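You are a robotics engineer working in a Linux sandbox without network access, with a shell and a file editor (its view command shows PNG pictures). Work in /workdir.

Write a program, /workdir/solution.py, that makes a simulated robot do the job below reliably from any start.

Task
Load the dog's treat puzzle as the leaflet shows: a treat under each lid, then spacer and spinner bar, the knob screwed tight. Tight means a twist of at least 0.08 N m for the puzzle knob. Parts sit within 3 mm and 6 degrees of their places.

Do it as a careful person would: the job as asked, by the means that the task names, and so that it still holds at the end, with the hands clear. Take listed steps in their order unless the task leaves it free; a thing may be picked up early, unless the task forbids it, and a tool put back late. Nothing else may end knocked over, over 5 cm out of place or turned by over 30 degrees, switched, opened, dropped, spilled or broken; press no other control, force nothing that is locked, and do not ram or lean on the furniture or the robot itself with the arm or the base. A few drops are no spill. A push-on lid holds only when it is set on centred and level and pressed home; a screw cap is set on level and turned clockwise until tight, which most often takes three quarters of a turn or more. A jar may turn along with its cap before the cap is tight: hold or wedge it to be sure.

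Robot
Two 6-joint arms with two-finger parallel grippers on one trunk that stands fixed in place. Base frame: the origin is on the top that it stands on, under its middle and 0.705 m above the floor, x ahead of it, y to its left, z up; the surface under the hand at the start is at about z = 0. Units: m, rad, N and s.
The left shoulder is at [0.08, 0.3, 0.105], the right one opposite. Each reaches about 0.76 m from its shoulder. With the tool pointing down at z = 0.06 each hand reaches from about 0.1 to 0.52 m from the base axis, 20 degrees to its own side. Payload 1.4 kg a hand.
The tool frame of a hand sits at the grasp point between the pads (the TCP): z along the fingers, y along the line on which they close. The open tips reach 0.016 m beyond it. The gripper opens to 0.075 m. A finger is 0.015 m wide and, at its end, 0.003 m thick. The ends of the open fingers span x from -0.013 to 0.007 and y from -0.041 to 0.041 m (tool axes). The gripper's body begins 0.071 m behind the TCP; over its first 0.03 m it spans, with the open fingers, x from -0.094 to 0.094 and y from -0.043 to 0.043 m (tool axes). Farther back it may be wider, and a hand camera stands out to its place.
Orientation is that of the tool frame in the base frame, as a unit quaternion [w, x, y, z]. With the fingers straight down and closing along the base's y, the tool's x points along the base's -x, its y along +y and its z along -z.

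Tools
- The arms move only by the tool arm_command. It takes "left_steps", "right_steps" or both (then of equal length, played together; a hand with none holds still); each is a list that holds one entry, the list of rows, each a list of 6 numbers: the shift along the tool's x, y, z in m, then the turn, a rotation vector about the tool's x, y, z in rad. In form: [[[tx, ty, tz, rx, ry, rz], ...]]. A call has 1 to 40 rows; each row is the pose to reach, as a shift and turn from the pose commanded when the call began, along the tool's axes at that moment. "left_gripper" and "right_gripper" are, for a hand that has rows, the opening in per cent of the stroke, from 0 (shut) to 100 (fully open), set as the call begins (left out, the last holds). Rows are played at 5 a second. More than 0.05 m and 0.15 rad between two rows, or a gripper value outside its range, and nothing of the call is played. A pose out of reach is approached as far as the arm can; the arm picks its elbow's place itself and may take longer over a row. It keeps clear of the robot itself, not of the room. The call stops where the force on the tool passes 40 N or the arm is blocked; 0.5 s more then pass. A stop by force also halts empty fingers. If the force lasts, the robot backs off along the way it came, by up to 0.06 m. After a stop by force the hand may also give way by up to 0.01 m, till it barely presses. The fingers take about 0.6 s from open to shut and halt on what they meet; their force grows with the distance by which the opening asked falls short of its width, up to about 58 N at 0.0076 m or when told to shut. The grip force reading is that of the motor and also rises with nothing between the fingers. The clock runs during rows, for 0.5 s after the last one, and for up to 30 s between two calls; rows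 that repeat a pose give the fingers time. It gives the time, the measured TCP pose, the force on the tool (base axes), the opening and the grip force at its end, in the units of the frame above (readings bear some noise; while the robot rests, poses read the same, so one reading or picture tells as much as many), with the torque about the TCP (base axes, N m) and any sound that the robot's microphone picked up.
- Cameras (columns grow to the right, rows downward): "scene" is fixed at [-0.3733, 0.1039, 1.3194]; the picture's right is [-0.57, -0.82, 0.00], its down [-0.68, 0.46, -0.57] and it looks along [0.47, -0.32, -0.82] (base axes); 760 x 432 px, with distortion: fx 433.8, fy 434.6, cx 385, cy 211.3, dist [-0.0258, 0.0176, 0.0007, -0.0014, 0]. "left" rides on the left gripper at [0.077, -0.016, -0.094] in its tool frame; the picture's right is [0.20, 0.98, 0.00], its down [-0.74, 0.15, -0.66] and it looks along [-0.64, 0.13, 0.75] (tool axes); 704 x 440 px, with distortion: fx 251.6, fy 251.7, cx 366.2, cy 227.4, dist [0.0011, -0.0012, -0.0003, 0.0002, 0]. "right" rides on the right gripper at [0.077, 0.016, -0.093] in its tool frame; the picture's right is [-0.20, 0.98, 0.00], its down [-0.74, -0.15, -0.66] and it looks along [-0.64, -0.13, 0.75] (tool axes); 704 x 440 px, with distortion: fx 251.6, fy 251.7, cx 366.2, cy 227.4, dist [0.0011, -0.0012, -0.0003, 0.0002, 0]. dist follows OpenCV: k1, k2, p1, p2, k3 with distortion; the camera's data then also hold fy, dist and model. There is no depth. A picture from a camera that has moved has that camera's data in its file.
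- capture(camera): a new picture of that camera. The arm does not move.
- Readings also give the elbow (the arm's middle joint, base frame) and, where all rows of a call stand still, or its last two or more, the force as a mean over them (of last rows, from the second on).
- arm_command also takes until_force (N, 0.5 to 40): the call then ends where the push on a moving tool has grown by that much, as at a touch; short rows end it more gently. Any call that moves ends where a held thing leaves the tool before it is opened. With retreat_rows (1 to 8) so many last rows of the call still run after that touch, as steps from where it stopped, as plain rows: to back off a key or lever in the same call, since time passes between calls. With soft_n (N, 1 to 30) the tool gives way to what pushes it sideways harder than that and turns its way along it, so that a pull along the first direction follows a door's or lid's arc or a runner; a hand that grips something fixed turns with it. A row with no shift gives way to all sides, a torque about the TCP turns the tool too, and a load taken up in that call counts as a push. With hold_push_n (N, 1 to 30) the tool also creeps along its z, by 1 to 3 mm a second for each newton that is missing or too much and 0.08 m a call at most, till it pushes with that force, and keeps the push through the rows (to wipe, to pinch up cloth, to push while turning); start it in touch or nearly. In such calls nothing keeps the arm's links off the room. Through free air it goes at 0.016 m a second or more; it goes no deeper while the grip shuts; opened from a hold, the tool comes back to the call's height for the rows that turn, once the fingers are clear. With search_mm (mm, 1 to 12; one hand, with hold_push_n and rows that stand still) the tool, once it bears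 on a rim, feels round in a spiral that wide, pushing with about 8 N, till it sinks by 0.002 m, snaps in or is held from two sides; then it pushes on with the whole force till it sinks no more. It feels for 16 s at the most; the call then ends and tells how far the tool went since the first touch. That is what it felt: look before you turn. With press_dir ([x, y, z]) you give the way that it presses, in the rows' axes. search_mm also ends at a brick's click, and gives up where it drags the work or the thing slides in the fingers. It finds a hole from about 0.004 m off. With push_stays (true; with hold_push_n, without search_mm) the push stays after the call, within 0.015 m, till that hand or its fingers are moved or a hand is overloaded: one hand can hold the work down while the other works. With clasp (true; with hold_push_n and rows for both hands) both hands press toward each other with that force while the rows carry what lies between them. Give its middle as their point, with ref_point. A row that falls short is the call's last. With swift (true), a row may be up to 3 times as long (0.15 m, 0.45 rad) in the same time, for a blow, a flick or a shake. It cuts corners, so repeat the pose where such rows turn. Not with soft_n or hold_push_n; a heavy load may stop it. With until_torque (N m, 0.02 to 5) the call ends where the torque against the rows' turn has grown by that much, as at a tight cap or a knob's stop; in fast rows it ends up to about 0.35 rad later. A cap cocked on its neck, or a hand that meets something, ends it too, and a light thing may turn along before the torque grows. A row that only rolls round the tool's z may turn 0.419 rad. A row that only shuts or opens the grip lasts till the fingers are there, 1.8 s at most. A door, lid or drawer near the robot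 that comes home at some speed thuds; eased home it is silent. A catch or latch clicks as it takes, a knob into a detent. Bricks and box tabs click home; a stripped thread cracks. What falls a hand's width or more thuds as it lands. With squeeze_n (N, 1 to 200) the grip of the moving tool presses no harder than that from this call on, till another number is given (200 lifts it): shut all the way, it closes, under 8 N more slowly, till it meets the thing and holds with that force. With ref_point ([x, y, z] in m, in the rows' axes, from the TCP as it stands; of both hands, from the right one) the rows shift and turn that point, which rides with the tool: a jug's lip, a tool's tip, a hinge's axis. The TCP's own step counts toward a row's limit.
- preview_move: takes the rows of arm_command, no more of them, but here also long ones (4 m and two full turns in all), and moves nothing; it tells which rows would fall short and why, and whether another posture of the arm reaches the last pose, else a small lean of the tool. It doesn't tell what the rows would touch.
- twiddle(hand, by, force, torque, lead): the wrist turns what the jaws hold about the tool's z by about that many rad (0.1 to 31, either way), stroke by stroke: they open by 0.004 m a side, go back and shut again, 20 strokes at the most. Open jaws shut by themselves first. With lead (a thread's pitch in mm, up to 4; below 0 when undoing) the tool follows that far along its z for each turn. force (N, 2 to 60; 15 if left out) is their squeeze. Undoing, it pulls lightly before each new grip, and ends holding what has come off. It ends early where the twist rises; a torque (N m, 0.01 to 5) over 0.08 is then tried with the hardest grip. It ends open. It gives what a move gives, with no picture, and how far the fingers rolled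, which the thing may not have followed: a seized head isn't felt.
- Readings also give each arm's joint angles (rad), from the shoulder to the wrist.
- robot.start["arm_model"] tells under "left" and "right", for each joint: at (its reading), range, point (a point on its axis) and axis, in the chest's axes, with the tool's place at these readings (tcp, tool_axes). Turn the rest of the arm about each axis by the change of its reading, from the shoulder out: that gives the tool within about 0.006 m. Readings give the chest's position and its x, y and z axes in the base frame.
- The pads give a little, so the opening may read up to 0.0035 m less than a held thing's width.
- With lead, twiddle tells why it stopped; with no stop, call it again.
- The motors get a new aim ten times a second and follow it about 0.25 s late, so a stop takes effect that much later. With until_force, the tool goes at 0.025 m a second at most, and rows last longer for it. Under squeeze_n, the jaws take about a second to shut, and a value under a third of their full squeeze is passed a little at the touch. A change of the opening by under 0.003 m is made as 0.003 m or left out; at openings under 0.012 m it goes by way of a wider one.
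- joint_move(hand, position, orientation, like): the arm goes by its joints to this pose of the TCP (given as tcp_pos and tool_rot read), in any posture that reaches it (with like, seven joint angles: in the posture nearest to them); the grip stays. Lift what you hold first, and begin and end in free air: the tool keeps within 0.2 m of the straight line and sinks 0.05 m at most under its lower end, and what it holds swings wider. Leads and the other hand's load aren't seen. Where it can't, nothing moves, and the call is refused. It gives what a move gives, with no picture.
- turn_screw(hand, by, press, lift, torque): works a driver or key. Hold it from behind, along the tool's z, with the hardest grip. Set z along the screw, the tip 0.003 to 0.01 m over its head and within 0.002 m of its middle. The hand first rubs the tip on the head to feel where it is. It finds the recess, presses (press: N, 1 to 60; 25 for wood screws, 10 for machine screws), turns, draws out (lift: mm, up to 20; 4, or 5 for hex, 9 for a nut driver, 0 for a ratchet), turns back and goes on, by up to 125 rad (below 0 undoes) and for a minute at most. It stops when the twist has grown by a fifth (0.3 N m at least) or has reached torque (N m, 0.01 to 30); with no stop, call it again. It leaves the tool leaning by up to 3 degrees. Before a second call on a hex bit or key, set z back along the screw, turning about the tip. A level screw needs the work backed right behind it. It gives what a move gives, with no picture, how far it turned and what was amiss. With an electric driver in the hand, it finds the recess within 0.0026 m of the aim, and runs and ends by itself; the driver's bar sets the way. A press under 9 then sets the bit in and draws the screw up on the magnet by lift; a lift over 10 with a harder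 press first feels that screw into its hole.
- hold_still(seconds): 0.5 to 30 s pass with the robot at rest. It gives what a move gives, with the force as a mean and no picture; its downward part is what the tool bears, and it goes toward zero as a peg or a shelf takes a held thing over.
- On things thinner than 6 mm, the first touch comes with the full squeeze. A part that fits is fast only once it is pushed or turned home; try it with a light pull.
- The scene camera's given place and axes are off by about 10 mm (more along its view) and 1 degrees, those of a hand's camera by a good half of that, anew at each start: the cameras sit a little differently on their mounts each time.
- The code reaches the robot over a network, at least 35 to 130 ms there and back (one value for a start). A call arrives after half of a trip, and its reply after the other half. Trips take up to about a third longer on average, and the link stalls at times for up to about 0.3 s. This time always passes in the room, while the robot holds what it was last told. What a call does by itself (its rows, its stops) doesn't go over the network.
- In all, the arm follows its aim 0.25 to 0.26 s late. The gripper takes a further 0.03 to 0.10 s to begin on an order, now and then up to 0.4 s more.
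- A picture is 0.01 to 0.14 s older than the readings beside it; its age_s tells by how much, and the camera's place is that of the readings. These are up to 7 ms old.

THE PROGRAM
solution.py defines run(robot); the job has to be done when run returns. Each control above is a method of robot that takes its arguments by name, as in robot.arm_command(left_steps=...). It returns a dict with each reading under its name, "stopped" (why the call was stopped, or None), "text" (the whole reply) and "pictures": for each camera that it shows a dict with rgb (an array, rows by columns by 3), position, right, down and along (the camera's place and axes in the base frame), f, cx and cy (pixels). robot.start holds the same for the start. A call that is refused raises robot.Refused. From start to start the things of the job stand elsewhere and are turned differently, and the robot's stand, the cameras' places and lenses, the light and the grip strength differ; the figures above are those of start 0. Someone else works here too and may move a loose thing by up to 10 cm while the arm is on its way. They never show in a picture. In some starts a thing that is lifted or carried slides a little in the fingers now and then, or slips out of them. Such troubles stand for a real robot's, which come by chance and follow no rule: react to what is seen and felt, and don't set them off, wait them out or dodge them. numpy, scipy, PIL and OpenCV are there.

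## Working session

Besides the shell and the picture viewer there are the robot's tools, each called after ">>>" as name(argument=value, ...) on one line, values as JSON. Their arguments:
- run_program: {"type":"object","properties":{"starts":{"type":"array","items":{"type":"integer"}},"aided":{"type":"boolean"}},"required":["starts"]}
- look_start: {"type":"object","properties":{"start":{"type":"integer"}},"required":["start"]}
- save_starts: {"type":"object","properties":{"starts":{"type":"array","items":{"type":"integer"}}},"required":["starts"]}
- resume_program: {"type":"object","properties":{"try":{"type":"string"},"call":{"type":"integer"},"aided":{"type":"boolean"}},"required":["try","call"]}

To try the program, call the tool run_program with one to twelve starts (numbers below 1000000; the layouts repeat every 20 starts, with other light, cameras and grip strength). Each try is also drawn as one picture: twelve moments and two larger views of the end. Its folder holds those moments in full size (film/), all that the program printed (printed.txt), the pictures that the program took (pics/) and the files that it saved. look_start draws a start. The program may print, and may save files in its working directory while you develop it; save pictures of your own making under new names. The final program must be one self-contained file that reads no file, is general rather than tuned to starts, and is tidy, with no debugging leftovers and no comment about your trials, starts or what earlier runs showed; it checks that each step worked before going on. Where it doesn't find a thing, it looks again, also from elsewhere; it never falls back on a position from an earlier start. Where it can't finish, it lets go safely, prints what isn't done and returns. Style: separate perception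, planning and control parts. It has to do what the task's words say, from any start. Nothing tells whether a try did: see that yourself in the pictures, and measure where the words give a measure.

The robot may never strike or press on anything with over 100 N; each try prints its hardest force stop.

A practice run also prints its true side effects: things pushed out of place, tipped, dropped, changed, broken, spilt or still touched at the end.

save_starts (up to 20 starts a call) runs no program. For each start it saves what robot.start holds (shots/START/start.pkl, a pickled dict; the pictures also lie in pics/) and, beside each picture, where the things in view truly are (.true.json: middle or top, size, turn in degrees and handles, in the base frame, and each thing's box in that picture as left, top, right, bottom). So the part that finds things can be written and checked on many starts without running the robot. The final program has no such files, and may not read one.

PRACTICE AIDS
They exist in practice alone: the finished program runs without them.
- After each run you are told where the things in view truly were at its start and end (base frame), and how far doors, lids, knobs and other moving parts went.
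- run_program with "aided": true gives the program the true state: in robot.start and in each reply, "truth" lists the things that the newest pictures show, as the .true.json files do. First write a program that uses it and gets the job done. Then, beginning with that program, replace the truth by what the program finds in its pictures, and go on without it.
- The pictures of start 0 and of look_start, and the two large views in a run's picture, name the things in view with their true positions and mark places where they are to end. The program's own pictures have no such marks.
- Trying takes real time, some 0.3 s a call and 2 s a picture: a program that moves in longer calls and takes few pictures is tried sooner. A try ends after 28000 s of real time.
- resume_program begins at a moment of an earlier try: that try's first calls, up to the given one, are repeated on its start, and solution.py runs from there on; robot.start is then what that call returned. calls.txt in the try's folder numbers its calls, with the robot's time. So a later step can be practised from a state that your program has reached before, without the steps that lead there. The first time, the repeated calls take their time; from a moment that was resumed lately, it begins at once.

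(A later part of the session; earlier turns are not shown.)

View /workdir/view/a.png

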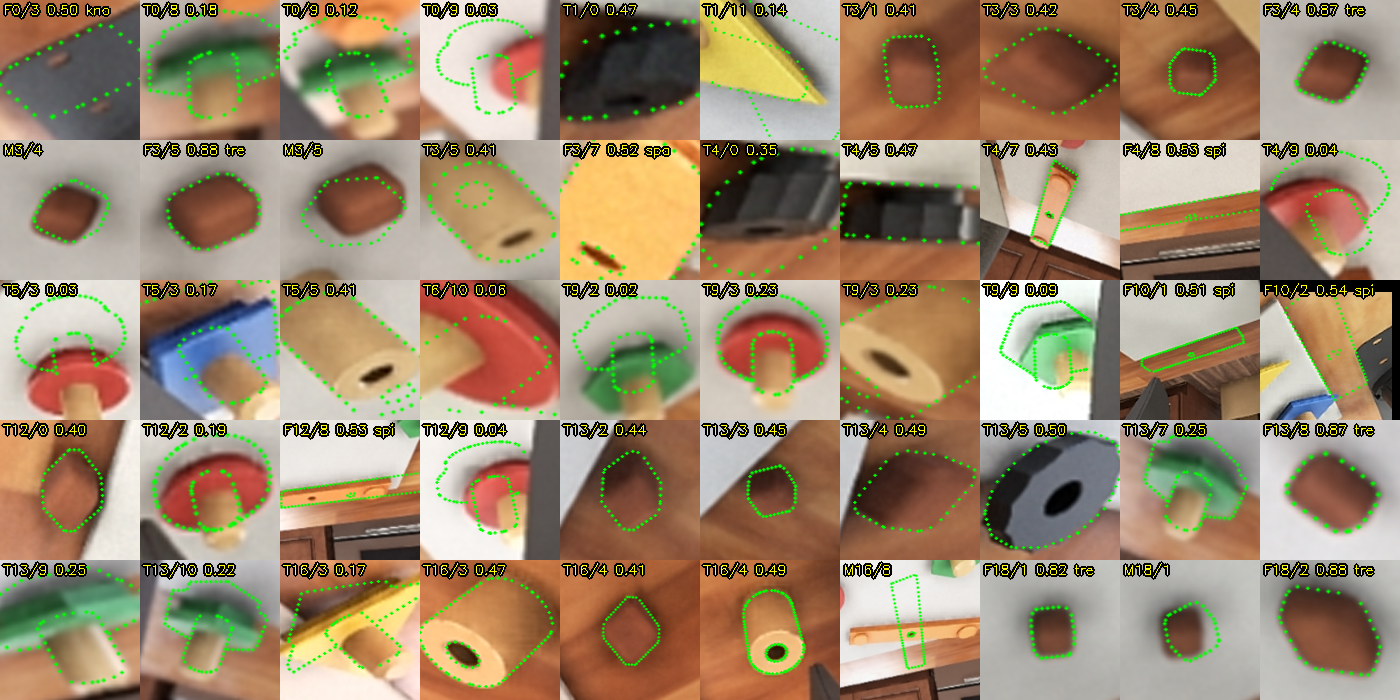

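```bash
cd /workdir && ls -la . src dev runs && cat src/00_head.py src/10_geometry.py src/20_shapes.py
```

```text
.:
total 48
drwxr-xr-x  9 agent agent 4096 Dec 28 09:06 .
drwxr-xr-x 22 root  root  4096 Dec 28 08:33 ..
drwxr-xr-x  2 agent agent 4096 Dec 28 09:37 dev
drwxr-xr-x  2 agent agent 4096 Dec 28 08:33 pics
drwxr-xr-x 18 agent agent 4096 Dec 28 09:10 runs
drwxr-xr-x 22 agent agent 4096 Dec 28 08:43 shots
-rw-r--r--  1 agent agent 9687 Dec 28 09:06 solution.py
drwxr-xr-x  2 agent agent 4096 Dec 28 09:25 src
drwxr-xr-x  3 agent agent 4096 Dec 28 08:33 start0
drwxr-xr-x  2 agent agent 4096 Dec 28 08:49 view

dev:
total 78684
drwxr-xr-x 2 agent agent     4096 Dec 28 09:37 .
drwxr-xr-x 9 agent agent     4096 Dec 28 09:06 ..
-rw-r--r-- 1 agent agent      907 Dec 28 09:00 an1.py
-rw-r--r-- 1 agent agent     1164 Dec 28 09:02 an2.py
-rw-r--r-- 1 agent agent     1171 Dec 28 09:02 an3.py
-rw-r--r-- 1 agent agent     1382 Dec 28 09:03 an4.py
-rw-r--r-- 1 agent agent     1726 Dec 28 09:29 an5.py
-rw-r--r-- 1 agent agent     1855 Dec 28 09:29 an6.py
-rw-r--r-- 1 agent agent     4064 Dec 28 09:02 ba.py
-rw-r--r-- 1 agent agent     2403 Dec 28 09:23 bas.py
-rw-r--r-- 1 agent agent     1940 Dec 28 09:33 cal4.py
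-rw-r--r-- 1 agent agent     2565 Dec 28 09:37 det4.py
-rw-r--r-- 1 agent agent     1812 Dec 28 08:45 ex1.py
-rw-r--r-- 1 agent agent     3646 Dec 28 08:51 ex2.py
-rw-r--r-- 1 agent agent     3526 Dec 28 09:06 ex3.py
-rw-r--r-- 1 agent agent     1433 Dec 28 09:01 geo.py
-rw-r--r-- 1 agent agent     1654 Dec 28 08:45 kin.py
-rw-r--r-- 1 agent agent     1568 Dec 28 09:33 lib.py
-rw-r--r-- 1 agent agent      324 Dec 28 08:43 mont.py
-rw-r--r-- 1 agent agent 80372720 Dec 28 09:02 obs.pkl
-rw-r--r-- 1 agent agent   113277 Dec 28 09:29 obs5.pkl
-rw-r--r-- 1 agent agent      607 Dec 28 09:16 show.py

runs:
total 72
drwxr-xr-x 18 agent agent 4096 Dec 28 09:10 .
drwxr-xr-x  9 agent agent 4096 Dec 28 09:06 ..
drwxr-xr-x  4 agent agent 4096 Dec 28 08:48 002_start0
drwxr-xr-x  4 agent agent 4096 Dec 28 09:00 003_start1
drwxr-xr-x  4 agent agent 4096 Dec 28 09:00 003_start2
drwxr-xr-x  4 agent agent 4096 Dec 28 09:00 003_start7
drwxr-xr-x  4 agent agent 4096 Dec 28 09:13 004_start0
drwxr-xr-x  4 agent agent 4096 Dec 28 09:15 004_start1
drwxr-xr-x  4 agent agent 4096 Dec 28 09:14 004_start10
drwxr-xr-x  4 agent agent 4096 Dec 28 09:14 004_start12
drwxr-xr-x  4 agent agent 4096 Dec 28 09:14 004_start13
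drwxr-xr-x  4 agent agent 4096 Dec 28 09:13 004_start16
drwxr-xr-x  4 agent agent 4096 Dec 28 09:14 004_start18
drwxr-xr-x  4 agent agent 4096 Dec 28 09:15 004_start3
drwxr-xr-x  4 agent agent 4096 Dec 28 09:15 004_start4
drwxr-xr-x  4 agent agent 4096 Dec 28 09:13 004_start5
drwxr-xr-x  4 agent agent 4096 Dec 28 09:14 004_start6
drwxr-xr-x  4 agent agent 4096 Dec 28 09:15 004_start9

src:
total 60
drwxr-xr-x 2 agent agent 4096 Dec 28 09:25 .
drwxr-xr-x 9 agent agent 4096 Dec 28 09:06 ..
-rw-r--r-- 1 agent agent  518 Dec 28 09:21 00_head.py
-rw-r--r-- 1 agent agent 5680 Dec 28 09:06 10_geometry.py
-rw-r--r-- 1 agent agent 8634 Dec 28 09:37 20_shapes.py
-rw-r--r-- 1 agent agent 9700 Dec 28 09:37 30_fit.py
-rw-r--r-- 1 agent agent 5495 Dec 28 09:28 35_calibration.py
-rw-r--r-- 1 agent agent 5493 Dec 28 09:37 37_search.py
"""Load the dog's treat puzzle: treats, lids, spacer, spinner bar and knob, in the leaflet's order.

The file has five parts: geometry, the shapes of the things, perception, planning and control.
The hand cameras fit the known shapes to the edges in their pictures. The puzzle doubles as the
target on which the arms' joint readings are calibrated.
"""

from dataclasses import dataclass, field, replace

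import cv2
import numpy as np
from scipy.spatial import ConvexHull
from scipy.spatial.transform import Rotation

# ----------------------------------------------------------------------------
# Geometry: poses are 4 x 4 matrices in the robot's base frame
# ----------------------------------------------------------------------------

UP = np.array([0.0, 0.0, 1.0])
DOWN = np.diag([-1.0, 1.0, -1.0])       # tool axes with the fingers straight down


def unit(v):
    v = np.asarray(v, float)
    return v / np.maximum(np.linalg.norm(v, axis=-1, keepdims=True), 1e-12)


def wrap(angle, period=2 * np.pi):
    return (angle + period / 2) % period - period / 2


def turn(rotvec):
    return Rotation.from_rotvec(np.asarray(rotvec, float)).as_matrix()


def rotvec_of(rot):
    return Rotation.from_matrix(rot).as_rotvec()


def turn_z(angle):
    return turn(np.multiply.outer(angle, UP))


def turn_onto(a, b):
    """The smallest rotation that takes direction a to direction b."""
    a, b = unit(a), unit(b)
    axis = np.cross(a, b)
    return turn(unit(axis) * np.arctan2(np.linalg.norm(axis), a @ b))


def pose(rot=np.eye(3), pos=np.zeros(3)):
    rot, pos = np.asarray(rot, float), np.asarray(pos, float)
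    out = np.zeros(np.broadcast_shapes(rot.shape[:-2], pos.shape[:-1]) + (4, 4))
    out[..., :3, :3], out[..., :3, 3], out[..., 3, 3] = rot, pos, 1.0
    return out


def inverse(frame):
    rot = np.swapaxes(frame[..., :3, :3], -1, -2)
    return pose(rot, -np.einsum("...ij,...j->...i", rot, frame[..., :3, 3]))


def apply(frame, points):
    """Points (n, 3) taken from the frame, or from a stack of frames, to its parent."""
    return np.asarray(points) @ np.swapaxes(frame[..., :3, :3], -1, -2) + frame[..., None, :3, 3]


def shifted(frame, offset):
    out = np.array(frame)
    out[..., :3, 3] += offset
    return out


def nudged(frame, step):
    """The frame shifted by step[:3] and turned about its own origin by step[3:]."""
    return pose(turn(step[3:]) @ frame[:3, :3], frame[:3, 3] + step[:3])


def step_between(a, b):
    """The step for which nudged(a, step) is b."""
    return np.r_[b[:3, 3] - a[:3, 3], rotvec_of(b[:3, :3] @ a[:3, :3].T)]


def between(a, b, count):
    """Evenly spaced poses after a, up to and including b."""
    step = step_between(a, b)
    share = np.arange(1, count + 1)[:, None] / count
    return pose(turn(share * step[3:]) @ a[:3, :3], a[:3, 3] + share * step[:3])


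def tilt_of(frame):
    return np.arccos(np.clip(frame[..., 2, 2], -1.0, 1.0))


def yaw_of(frame):
    rot = turn_onto(frame[:3, 2], UP) @ frame[:3, :3]
    return np.arctan2(rot[1, 0], rot[0, 0])


def gap_xy(a, b):
    return np.linalg.norm(np.asarray(a)[..., :2] - np.asarray(b)[..., :2], axis=-1)


class Kinematics:
    """Forward and inverse kinematics of one arm, from the robot's own description."""

    JOINTS = [0, 1, 3, 4, 5, 6]
    SQUARE = np.array([0.0, 0.0, np.pi / 2, np.pi / 2, np.pi / 2, 0.0])   # upper arm up, tool down

    def __init__(self, start, side):
        model, chest = start["arm_model"][side], np.array(start["chest position"])
        self.limits = np.array(model["range"])[self.JOINTS]
        self.zero = np.array(model["at"])[self.JOINTS]
        self.points = np.array(model["point"])[self.JOINTS] + chest
        self.axes = unit(np.array(model["axis"])[self.JOINTS])
        self.home = pose(turn(rotvec_of(np.array(model["tool_axes"]).T)), np.array(model["tcp"]) + chest)
        links = self.links(self.SQUARE)
        self.points = np.array([apply(link, [p])[0] for link, p in zip(links, self.points)])
        self.axes = np.round([link[:3, :3] @ a for link, a in zip(links, self.axes)])
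        self.home = pose(DOWN, (links[5] @ self.home)[:3, 3])
        self.zero = self.SQUARE
        self.base = np.r_[self.points[0, :2], 0.0]
        self.wrist = np.r_[self.points[5, :2], self.points[4, 2]]

    def links(self, q):
        """How far each link has moved from its place in the square posture: (..., 6, 4, 4)."""
        q = np.asarray(q, float)
        rot = turn(((q - self.zero)[..., None] * self.axes).reshape(-1, 3)).reshape(q.shape + (3, 3))
        out = pose(rot, self.points - np.einsum("...ij,...j->...i", rot, self.points))
        for joint in range(1, 6):
            out[..., joint, :, :] = out[..., joint - 1, :, :] @ out[..., joint, :, :]
        return out

    def forward(self, q):
        return self.links(q)[..., 5, :, :] @ self.home

    def solve(self, tools):
        """Joint angles (elbow up) for a stack of tool poses; NaN where they are out of reach."""
        move = np.reshape(tools, (-1, 4, 4)) @ inverse(self.home)
        wrist = apply(move, [self.wrist])[:, 0] - self.base
        swing = np.arctan2(wrist[:, 1], wrist[:, 0])
        rot = turn_z(-swing) @ move[:, :3, :3]
        pitch = np.arctan2(rot[:, 0, 2], rot[:, 2, 2])
        side = -np.arcsin(np.clip(rot[:, 1, 2], -1.0, 1.0))
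        roll = np.arctan2(rot[:, 1, 0], rot[:, 1, 1])
        upper, fore = self.points[2] - self.points[1], self.points[3] - self.points[2]
        a, b, drop = np.linalg.norm(upper), np.linalg.norm(fore), self.points[3, 2] - self.wrist[2]
        out = np.hypot(wrist[:, 0], wrist[:, 1]) + drop * np.sin(pitch) - (self.points[1, 0] - self.base[0])
        high = wrist[:, 2] + drop * np.cos(pitch) - self.points[1, 2]
        cosine = (out ** 2 + high ** 2 - a * a - b * b) / (2 * a * b)
        bend = np.arccos(np.where(np.abs(cosine) < 1.0, cosine, np.nan))
        shoulder = np.arctan2(out, high) - np.arctan2(b * np.sin(bend), a + b * np.cos(bend))
        elbow = bend - np.arctan2(fore[0], fore[2])
        q = np.c_[swing, shoulder, elbow, pitch - shoulder - elbow, side, roll] * self.axes.sum(axis=1)
        return (q + self.zero).reshape(np.shape(tools)[:-2] + (6,))


# ----------------------------------------------------------------------------
# The shapes of the things
# ----------------------------------------------------------------------------

MM = 1e-3


@dataclass(frozen=True)
class Colour:
    """A paint as ranges of lightness, saturation and hue (degrees); see View for the units."""

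    lightness: tuple
    saturation: tuple
    hue: tuple = (-180, 180)

    def likeness(self, tones):
        def within(value, limits, soft):
            return np.clip(np.minimum(value - limits[0], limits[1] - value) / soft + 1.0, 0.0, 1.0)

        middle = np.mean(self.hue)
        hue = middle + wrap(np.degrees(np.arctan2(tones[..., 2], tones[..., 1])) - middle, 360.0)
        return (within(tones[..., 0], self.lightness, 12.0) * within(hue, self.hue, 7.0)
                * within(np.hypot(tones[..., 1], tones[..., 2]), self.saturation, 10.0))


BEECH = Colour((50, 100), (15, 60), (74, 100))
DOWEL = Colour((30, 100), (14, 62), (68, 100))
RED = Colour((15, 85), (30, 150), (15, 40))
BLUE = Colour((10, 85), (22, 150), (-105, -60))
GREEN = Colour((15, 90), (20, 150), (125, 165))
YELLOW = Colour((45, 100), (46, 150), (85, 108))
ORANGE = Colour((35, 90), (38, 150), (50, 72))
BROWN = Colour((8, 60), (30, 80), (34, 52))
BLACK = Colour((0, 45), (0, 16))
GREY = Colour((0, 60), (0, 18))
WHITE = Colour((45, 100), (0, 10))
TABLE = Colour((25, 85), (25, 80), (42, 78))


def ring(radius, sides=32, phase=0.0):
    angle = phase + 2 * np.pi * np.arange(sides) / sides
    return radius * np.c_[np.cos(angle), np.sin(angle)]


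def oblong(half_x, half_y):
    return np.array([[1, 1], [-1, 1], [-1, -1], [1, -1]]) * [half_x, half_y]


def at_height(outline, height):
    return np.c_[outline, np.full(len(outline), height)]


def prism(outline, low, high):
    return np.r_[at_height(outline, low), at_height(outline, high)]


def barrel(radius, low, high, bevel):
    return np.r_[prism(ring(radius), low + bevel, high - bevel), prism(ring(radius - bevel), low, high)]


class Solid:
    """A convex body, given by its corners in millimetres. One with no colour only hides others."""

    def __init__(self, corners, colour=None):
        hull = ConvexHull(np.asarray(corners) * MM)
        face, corner = np.nonzero(hull.neighbors > np.arange(len(hull.neighbors))[:, None])
        other = hull.neighbors[face, corner]
        bent = np.sum(hull.equations[face, :3] * hull.equations[other, :3], axis=1) < 1.0 - 1e-9
        ends = hull.simplices[face[:, None], (corner[:, None] + [1, 2]) % 3]
        self.colour, self.corners = colour, hull.points[hull.vertices]
        self.planes = np.unique(np.round(hull.equations, 9), axis=0)
        self.edges = hull.points[ends[bent]]
        self.sides = hull.equations[np.c_[face, other][bent]]

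    def outline(self, eye):
        """The silhouette's edges, each with a direction that points off the body."""
        facing = self.sides @ np.r_[eye, 1.0] > 0
        edges = self.edges[facing[:, 0] != facing[:, 1]]
        return edges, edges[:, 0] - self.corners.mean(axis=0)

    def distance(self, points):
        """A lower bound of the distance to the body; negative inside it."""
        return np.max(points @ self.planes[:, :3].T + self.planes[:, 3], axis=-1)

    def hides(self, eye, points, margin):
        start = self.planes @ np.r_[eye, 1.0] - margin
        slope = (points - eye) @ self.planes[:, :3].T
        cross = -start / np.where(np.abs(slope) < 1e-12, 1e-12, slope)
        enter = np.max(np.where(slope < 0, cross, 0.0), axis=1)
        return enter < np.minimum(np.min(np.where(slope < 0, np.inf, cross), axis=1), 0.998)


class Rim:
    """The border of a level face, in millimetres: that of a hole in it, or its outer one."""

    def __init__(self, outline, height, colour, hole=True, up=1.0):
        corners = at_height(outline, height) * MM
        self.colour, self.up = colour, up
        self.edges = np.stack([corners, np.roll(corners, -1, axis=0)], axis=1)
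        self.away = (corners - corners.mean(axis=0)) * (-1.0 if hole else 1.0)

    def outline(self, eye):
        sight = unit(eye - self.edges[:, 0])[:, 2] * self.up > 0.25
        return self.edges[sight], self.away[sight]


@dataclass(eq=False)
class Shape:
    solids: list
    rims: list = field(default_factory=list)

    def __post_init__(self):
        self.corners = np.concatenate([solid.corners for solid in self.solids])


# The puzzle's frame lies in the middle of its top, with x toward the leaflet and y to the left.
PUZZLE_HEIGHT = 36 * MM
POST_TOP = 61 * MM
WELL_DEPTH = 30 * MM
WELLS = {   # middle, radius to the corners, number of sides, direction of the first corner
    "triangular": ((44.8, 62.0), 32.6, 3, 0.0),
    "hexagonal": ((49.8, -62.0), 22.8, 6, np.pi / 6),
    "round": ((-49.8, 62.0), 21.0, 32, 0.0),
    "square": ((-49.8, -62.0), 26.6, 4, np.pi / 4),
}
BLOCK = Solid(prism(oblong(100, 120), -36, 0))
POST = Solid(barrel(4, -1, 61, 0.8))
LEAFLET = Solid([[x, y, z] for x, z in [(122, -36), (257, 231), (318, -36)] for y in (-211, 211)])
PUZZLE = Shape([BLOCK, POST], [Rim(oblong(100, 120), 0, BEECH, hole=False)]
               + [Rim(middle + ring(*outline), 0, BEECH) for middle, *outline in WELLS.values()])

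# A finger in the tool's frame, with y counted outward from its pad.
FINGER_BLADE = np.array([[5.5, -0.3, 15], [-7, -0.7, 12], [6.3, 1.9, 13.5], [-7, 1.3, 12],
                         [7, 6.5, -14], [7, 0, -14], [-66.7, 3, -52.5], [7, 3, -56]])
FINGER_BACK = np.array([[7, 6.5, -14], [0, 3, -14], [7.2, 21.7, -51.2], [3, 26, -61],
                        [4, 5, -66], [-50, 5, -66], [-50, 20, -66]])
PALM = Solid(prism(oblong(47, 66) - [37, 0], -100, -59))


def gripper(opening):
    """The gripper's shape at this opening."""
    return Shape([Solid((corners + [0, opening / MM / 2, 0]) * [1, side, 1], GREY)
                  for corners in (FINGER_BLADE, FINGER_BACK) for side in (-1, 1)] + [PALM])


@dataclass(eq=False)
class Kind:
    """A kind of part. Its frame lies in its middle, with z up along its axis; lengths are in metres."""

    name: str
    shape: Shape
    paint: tuple                # its usual saturation and hue
    patch: np.ndarray           # the outline that it roughly covers in a picture laid out from above
    turns: int                  # in how many positions round its axis it looks the same; 0 for all
    width: float                # across the place where it is gripped
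    hold: float                 # the height of that place in its frame
    depth: float                # how far beyond the TCP the pads take that place
    squeeze: float = 25.0
    flats: int = 0              # from how many sides flat faces can be gripped; 0 for a round grip
    topple: float = 10.0        # degrees of tilt from which it surely falls back on its base

    @property
    def foot(self):
        return -self.shape.corners[:, 2].min()


def lid(name, colour, paint, flange):
    _, radius, sides, phase = WELLS[name]
    plug = radius - 1.7 / np.cos(np.pi / sides)
    shape = Shape([Solid(prism(ring(flange, sides, phase), -8.5, -4.5), colour),
                   Solid(prism(ring(plug, sides, phase), -17.5, -8), colour),
                   Solid(np.r_[prism(ring(9), -4.5, 16), at_height(ring(7.5), 17.5)], DOWEL)])
    return Kind(name + " lid", shape, paint, ring(26 * MM), sides % 32, 18 * MM, 6.5 * MM, 7.5 * MM)


def bores(radius, height, colour):
    return [Rim(ring(radius), height, colour), Rim(ring(radius), -height, colour, up=-1.0)]


LIDS = {"triangular": lid("triangular", YELLOW, (65, 94), 41.0),
        "hexagonal": lid("hexagonal", GREEN, (62, 145), 27.5),
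        "round": lid("round", RED, (85, 31), 25.0),
        "square": lid("square", BLUE, (70, -79), 32.5)}
TREAT = Kind("treat",
             Shape([Solid(np.r_[prism(oblong(9.5, 6.5), -6, 6), prism(oblong(6.5, 9.5), -6, 6),
                                prism(oblong(6.5, 6.5), -9, 9)], BROWN)]),
             (56, 42), ring(12 * MM), 4, 19 * MM, 3 * MM, 11.5 * MM, squeeze=4.5, flats=4, topple=20.0)
SPACER = Kind("spacer", Shape([Solid(barrel(12, -18, 18, 1), DOWEL)], bores(4.5, 18, DOWEL)),
              (40, 82), oblong(21 * MM, 12 * MM), 0, 24 * MM, 5 * MM, 7 * MM, topple=18.0)
BAR = Kind("spinner bar", Shape([Solid(prism(oblong(85, 13), -6, 6), ORANGE)], bores(4.5, 6, ORANGE)),
           (70, 62), oblong(85 * MM, 15 * MM), 2, 26 * MM, 0.0, 11.5 * MM, flats=2, topple=0.0)
KNOB = Kind("knob", Shape([Solid(prism(ring(14.5, 12), -8, 8), BLACK)]),
            (0, 0), ring(16 * MM), 0, 28 * MM, 0.0, 11 * MM, topple=30.0)
KINDS = [TREAT, *LIDS.values(), SPACER, BAR, KNOB]
```

```bash
cd /workdir && cat src/30_fit.py src/35_calibration.py
```

```text
# ----------------------------------------------------------------------------
# Perception: fitting a shape to the edges in a picture
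# ----------------------------------------------------------------------------

TONE_WEIGHTS = np.array([0.7, 1.0, 1.0])
EDGE_BIAS = 0.25        # pixels by which all edges of a thing may seem to lie too far out or in


def spread_of(shift, spin):
    """The covariance of a pose from the standard deviations of its shift (m) and turn (degrees)."""
    return np.diag(np.r_[np.broadcast_to(shift, 3), np.radians(np.broadcast_to(spin, 3))] ** 2)


def camera_of(picture):
    axes = np.c_[picture["right"], picture["down"], picture["along"]]
    return pose(turn(rotvec_of(axes)), picture["position"])


class View:
    """A picture with its camera's pose. Its tones are CIELAB with a and b freed of the shading."""

    def __init__(self, picture, camera):
        smooth = cv2.GaussianBlur(picture["rgb"].astype(np.float32) / 255, (0, 0), 0.7)
        self.tones = cv2.cvtColor(smooth, cv2.COLOR_RGB2Lab)
        self.tones[..., 1:] *= 100.0 / (np.maximum(self.tones[..., :1], 15.0) + 16.0)
        self.size = np.array(smooth.shape[1::-1])
        self.focal = np.array([picture["f"], picture["fy"]])
        self.centre = np.array([picture["cx"], picture["cy"]])
        self.lens = np.array(picture["dist"], float)
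        self.camera = camera
        self.screens = []       # (shape, pose) of what may hide things

    @property
    def eye(self):
        return self.camera[:3, 3]

    def project(self, points):
        local = (points - self.eye) @ self.camera[:3, :3]
        flat = np.clip(local[..., :2] / np.maximum(local[..., 2:], 1e-3), -3.0, 3.0)
        square = np.minimum(np.sum(flat ** 2, axis=-1, keepdims=True), 4.0)
        k1, k2, p1, p2, _ = self.lens
        flat = flat * (1 + k1 * square + k2 * square ** 2 + 2 * (flat @ [p2, p1])[..., None]) + square * [p2, p1]
        return flat * self.focal + self.centre

    def colours(self, pixels):
        grid = pixels.reshape(len(pixels), -1, 2).astype(np.float32)
        tones = cv2.remap(self.tones, grid, None, cv2.INTER_LINEAR, borderMode=cv2.BORDER_REPLICATE)
        return tones.reshape(pixels.shape[:-1] + (3,))

    def frames(self, pixels, border=4):
        return np.all((pixels > border) & (pixels < self.size - border), axis=-1)

    def open_pixels(self):
        """A mask of the pixels that no screen covers."""
        covered = np.zeros(self.size[::-1], np.uint8)
        for shape, frame in self.screens:
            for solid in shape.solids:
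                ends = apply(frame, solid.edges.reshape(-1, 3)).reshape(-1, 2, 3)
                points = np.concatenate(np.linspace(ends[:, 0], ends[:, 1], 9))
                points = points[(points - self.eye) @ self.camera[:3, 2] > 0.02]
                if len(points) > 2:
                    cv2.fillConvexPoly(covered, cv2.convexHull(self.project(points).astype(np.int32)), 1)
        return cv2.dilate(covered, np.ones((5, 5), np.uint8)) == 0

    def shows(self, points, screens=()):
        seen = self.frames(self.project(points))
        for shape, frame in self.screens + list(screens):
            eye, local = apply(inverse(frame), [self.eye])[0], apply(inverse(frame), points)
            for solid in shape.solids:
                seen &= ~solid.hides(eye, local, 1.0 * MM)
        return seen


class Contour:
    """Points along the visible outline of a shape, and how they move in the picture with its pose."""

    def __init__(self, view, shape, frame, screens=()):
        eye = apply(inverse(frame), [view.eye])[0]
        extent = np.ptp(shape.corners, axis=0).max() / np.linalg.norm(eye)
        spacing = np.clip(extent / 40, 1.5 / view.focal[0], 5.0 / view.focal[0])
        self.pieces = [piece for piece in shape.solids + shape.rims if piece.colour]
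        points, along, away, owner = self.sample(eye, spacing)
        free = np.ones(len(points), bool)
        for solid in shape.solids:
            own = np.array([piece is solid for piece in self.pieces])[owner]
            seam = np.array([isinstance(piece, Solid) and piece.colour == solid.colour for piece in self.pieces])[owner]
            free &= own | ~solid.hides(eye, points + seam[:, None] * (points - eye), -0.05 * MM)
        points, owner = apply(frame, points[free]), owner[free]
        along, away = along[free] @ frame[:3, :3].T, away[free] @ frame[:3, :3].T
        seen = view.shows(points, screens)
        self.share = seen.sum() / max(len(seen), 1)
        self.points, self.owner, along, away = points[seen], owner[seen], along[seen], away[seen]

        across = unit(np.cross(self.points - view.eye, along))
        across *= np.where(np.sum(across * away, axis=1) < 0, -1.0, 1.0)[:, None]
        self.pixels = view.project(self.points)
        self.tangents = unit(view.project(self.points + 1e-4 * along) - self.pixels)
        normals = self.tangents[:, ::-1] * [1, -1]
        gain = np.sum((view.project(self.points + 1e-4 * across) - self.pixels) * normals, axis=1)[:, None] / 1e-4
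        self.normals = normals * np.sign(gain)
        self.motion = np.abs(gain) * np.c_[across, np.cross(self.points - frame[:3, 3], across)]

    def sample(self, eye, spacing):
        parts = []
        for index, piece in enumerate(self.pieces):
            edges, away = piece.outline(eye)
            length = np.linalg.norm(unit(edges[:, 0] - eye) - unit(edges[:, 1] - eye), axis=1)
            spots = np.arange(spacing / 2, length.sum(), spacing)
            which = np.searchsorted(np.cumsum(length), spots)
            share = (np.cumsum(length)[which] - spots) / length[which]
            run = edges[which, 0] - edges[which, 1]
            parts.append((edges[which, 1] + share[:, None] * run, unit(run), away[which], np.full(len(which), index)))
        return [np.concatenate(column) for column in zip(*parts)]

    def edges(self, view, reach):
        """The best few edges across each point, within reach: their offsets (pixels) and merits."""
        steps = np.arange(-np.ceil(reach) - 3.0, np.ceil(reach) + 3.1, 0.5)
        line = self.pixels[:, None] + steps[:, None] * self.normals[:, None]
        before, tones, after = (view.colours(line + k * self.tangents[:, None]) for k in (-1.0, 0.0, 1.0))
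        tones = (before + tones + after) / 3
        rise = np.linalg.norm((tones[:, 7:-3] - tones[:, 3:-7]) * TONE_WEIGHTS, axis=2)
        slant = np.linalg.norm((after - before)[:, 6:-6] * TONE_WEIGHTS, axis=2)
        like = np.zeros(tones.shape[:2])
        for index, piece in enumerate(self.pieces):
            like[self.owner == index] = piece.colour.likeness(tones[self.owner == index])
        last, peak, following = rise[:, :-2], rise[:, 1:-1], rise[:, 2:]
        merit = (peak ** 2 / (peak ** 2 + 3.0 ** 2 + 3.0 * slant ** 2) * (peak >= last) * (peak > following)
                 * like[:, 2:-10] * (1.0 - 0.35 * like[:, 11:-1]))
        offset = steps[6:-6] + 0.25 * (following - last) / np.maximum(2 * peak - last - following, 1e-6)
        best = np.argsort(-merit, axis=1)[:, :4]
        return np.take_along_axis(offset, best, 1).clip(-99, 99), np.take_along_axis(merit, best, 1)


@dataclass
class Match:
    pose: np.ndarray
    information: np.ndarray     # what the picture alone tells about the pose
    support: float = 0.0        # mean merit of the edges that lie on the visible outline
    share: float = 0.0          # how much of the outline is in view
    count: int = 0


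def fit(view, shape, start, spread, screens=(), rounds=4):
    """The pose near start at which the shape's outline lies best on the picture's edges."""
    rng = np.random.default_rng(0)
    prior = np.zeros((7, 7))
    prior[:6, :6], prior[6, 6] = np.linalg.inv(spread), EDGE_BIAS ** -2
    frame, search = start, spread
    for _ in range(rounds):
        contour = Contour(view, shape, frame, screens)
        if len(contour.points) < 10:
            return Match(start, np.zeros((6, 6)))
        doubt = np.sqrt(np.quantile(np.sum(contour.motion @ search * contour.motion, axis=1), 0.8))
        offset, merit = contour.edges(view, np.clip(2.5 * doubt, 2.5, 45.0))
        motion = np.c_[contour.motion, np.ones(len(offset))]
        back = np.r_[step_between(frame, start), 0.0]

        def pulls(steps, width):
            return merit * np.exp(-0.5 * ((offset - (steps @ motion.T)[..., None]) / width) ** 2)

        def worth(steps, width):
            return pulls(steps, width).max(axis=2).sum(axis=1) - np.sum((steps - back) @ prior * (steps - back), axis=1)

        steps, widest = np.zeros((1, 7)), np.clip(doubt / 3, 1.0, 5.0)
        if doubt > 2.0:
            drawn = np.c_[rng.normal(size=(300, 6)) @ np.linalg.cholesky(search).T, np.zeros(300)]
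            steps = np.r_[steps, drawn[np.argsort(-worth(drawn, widest))[:12]]]
        for width in np.geomspace(widest, max(widest / 4, 0.6), 6):
            pull = pulls(steps, width)
            scale = 1.0 / (pull.sum(axis=2) + 0.25) / width ** 2
            data = np.swapaxes(motion * (pull.sum(axis=2) * scale)[..., None], 1, 2) @ motion
            wish = ((pull * offset).sum(axis=2) * scale) @ motion + prior @ back
            steps = np.linalg.solve(data + prior, wish[..., None])[..., 0]
        best = np.argmax(worth(steps, width))
        frame, data = nudged(frame, steps[best, :6]), data[best]
        search = np.linalg.inv(np.linalg.inv(search) * 9 + data[:6, :6] * 0.002)
    information = data[:6, :6] - np.outer(data[:6, 6], data[6, :6]) / (data[6, 6] + prior[6, 6])
    support = pulls(steps[best][None], 1.0).max(axis=2).mean()
    return Match(frame, information, support, contour.share, len(offset))


# ----------------------------------------------------------------------------
# Perception: calibrating the arms on the puzzle and the cameras on the fingers
# ----------------------------------------------------------------------------

SIDES = ("left", "right")
VIEW_DOUBT = spread_of(0.5 * MM, 0.15)      # what no calibration tells about a camera's pose


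def tool_reading(reply, side):
    w, x, y, z = reply[side + "_tool_rot"]
    return pose(Rotation.from_quat([x, y, z, w]).as_matrix(), reply[side + "_tcp_pos"])


class Calibration:
    """A Kalman filter over each arm's joint offsets, foot and camera seat, and the puzzle's pose."""

    ARM = {"left": np.arange(0, 18), "right": np.arange(18, 36)}
    SEAT = {side: slots[12:] for side, slots in ARM.items()}
    PUZZLE = np.arange(36, 42)

    def __init__(self, start):
        self.arms = {side: Kinematics(start, side) for side in SIDES}
        self.homes = {side: np.r_[0.0, self.arms[side].solve(tool_reading(start, side))[1:]] for side in SIDES}
        self.seats = {side: inverse(tool_reading(start, side)) @ camera_of(start["pictures"][side]) for side in SIDES}
        arm = np.r_[np.radians([0.8, 0.8, 0.8, 2.5, 2.5, 3.0]) ** 2,
                    np.diag(spread_of(2.5 * MM, [0.4, 0.4, 0.01])), np.diag(spread_of(5 * MM, 0.5))]
        self.state, self.spread = np.zeros(42), np.diag(np.r_[arm, arm, np.zeros(6)])
        self.origin = None

    @property
    def puzzle(self):
        return nudged(self.origin, self.state[self.PUZZLE])

    def faults(self, side, state=None):
        """The arm's joint offsets, and the displacement that brings its tool back home in spite of them."""
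        offsets, foot, _ = (self.state if state is None else state)[self.ARM[side]].reshape(3, 6)
        read, true = self.arms[side].forward([self.homes[side], self.homes[side] + offsets])[:, :3, 3]
        return offsets, nudged(pose(pos=read), foot) @ pose(pos=-true)

    def tool(self, side, joints, state=None):
        offsets, foot = self.faults(side, state)
        return foot @ self.arms[side].forward(joints + offsets)

    def joints(self, side, tools):
        """The joint readings at which the tool truly has these poses."""
        offsets, foot = self.faults(side)
        return self.arms[side].solve(inverse(foot) @ tools) - offsets

    def seat(self, side, state=None):
        state = self.state if state is None else state
        return nudged(self.seats[side], state[self.SEAT[side]])

    def camera(self, side, joints, state=None):
        return self.tool(side, joints, state) @ self.seat(side, state)

    def joints_behind(self, side, picture):
        """The joint readings that go with a picture."""
        return self.arms[side].solve(camera_of(picture) @ inverse(self.seats[side]))

    def place_puzzle(self, frame):
        """Forget where the puzzle stood; it is now somewhere near this pose."""
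        self.origin = pose(turn_z(yaw_of(frame)), np.r_[frame[:2, 3], PUZZLE_HEIGHT])
        self.state[self.PUZZLE] = self.spread[self.PUZZLE] = self.spread[:, self.PUZZLE] = 0.0
        self.spread[np.ix_(self.PUZZLE, self.PUZZLE)] = spread_of([0.04, 0.04, 0.001], [0.1, 0.1, 10.0])

    def linearise(self, seen, slots, state):
        """How the pose seen(state) moves with these entries of the state."""
        slope, middle = np.zeros((6, len(state))), seen(state)
        for slot in slots:
            slope[:, slot] = step_between(middle, seen(state + 1e-5 * (np.arange(len(state)) == slot))) / 1e-5
        return slope

    def doubt(self, side, joints, frame):
        """How far a thing at this pose may seem displaced through the faults of the arm's calibration."""
        camera, seat = self.camera(side, joints), self.SEAT[side]
        slope = self.linearise(lambda state: camera @ inverse(self.camera(side, joints, state)) @ frame,
                               self.ARM[side], self.state)
        return slope @ self.spread @ slope.T + slope[:, seat] @ VIEW_DOUBT @ slope[:, seat].T

    def learn(self, side, seen, slots, measure):
        """Update the state from measure(expected pose, its covariance), which gives a Match or None."""
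        state, seat = self.state, self.SEAT[side]
        slope = self.linearise(seen, slots, state)
        noise = slope[:, seat] @ VIEW_DOUBT @ slope[:, seat].T
        match = measure(seen(state), slope @ self.spread @ slope.T + noise)
        if match is None:
            return None
        for _ in range(3):
            slope = self.linearise(seen, slots, state)
            expected = slope @ self.spread @ slope.T + noise
            gain = self.spread @ slope.T @ np.linalg.solve(np.eye(6) + match.information @ expected, match.information)
            state = self.state + gain @ (step_between(seen(state), match.pose) + slope @ (state - self.state))
        spread = self.spread - gain @ slope @ self.spread
        self.state, self.spread = state, (spread + spread.T) / 2
        return match

    def learn_seat(self, side, joints, measure):
        camera = self.camera(side, joints)
        return self.learn(side, lambda state: camera @ inverse(self.seat(side, state)), self.SEAT[side], measure)

    def learn_arm(self, side, joints, measure):
        camera = self.camera(side, joints)

        def seen(state):
            return camera @ inverse(self.camera(side, joints, state)) @ nudged(self.origin, state[self.PUZZLE])

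        return self.learn(side, seen, np.r_[self.ARM[side], self.PUZZLE], measure)
```

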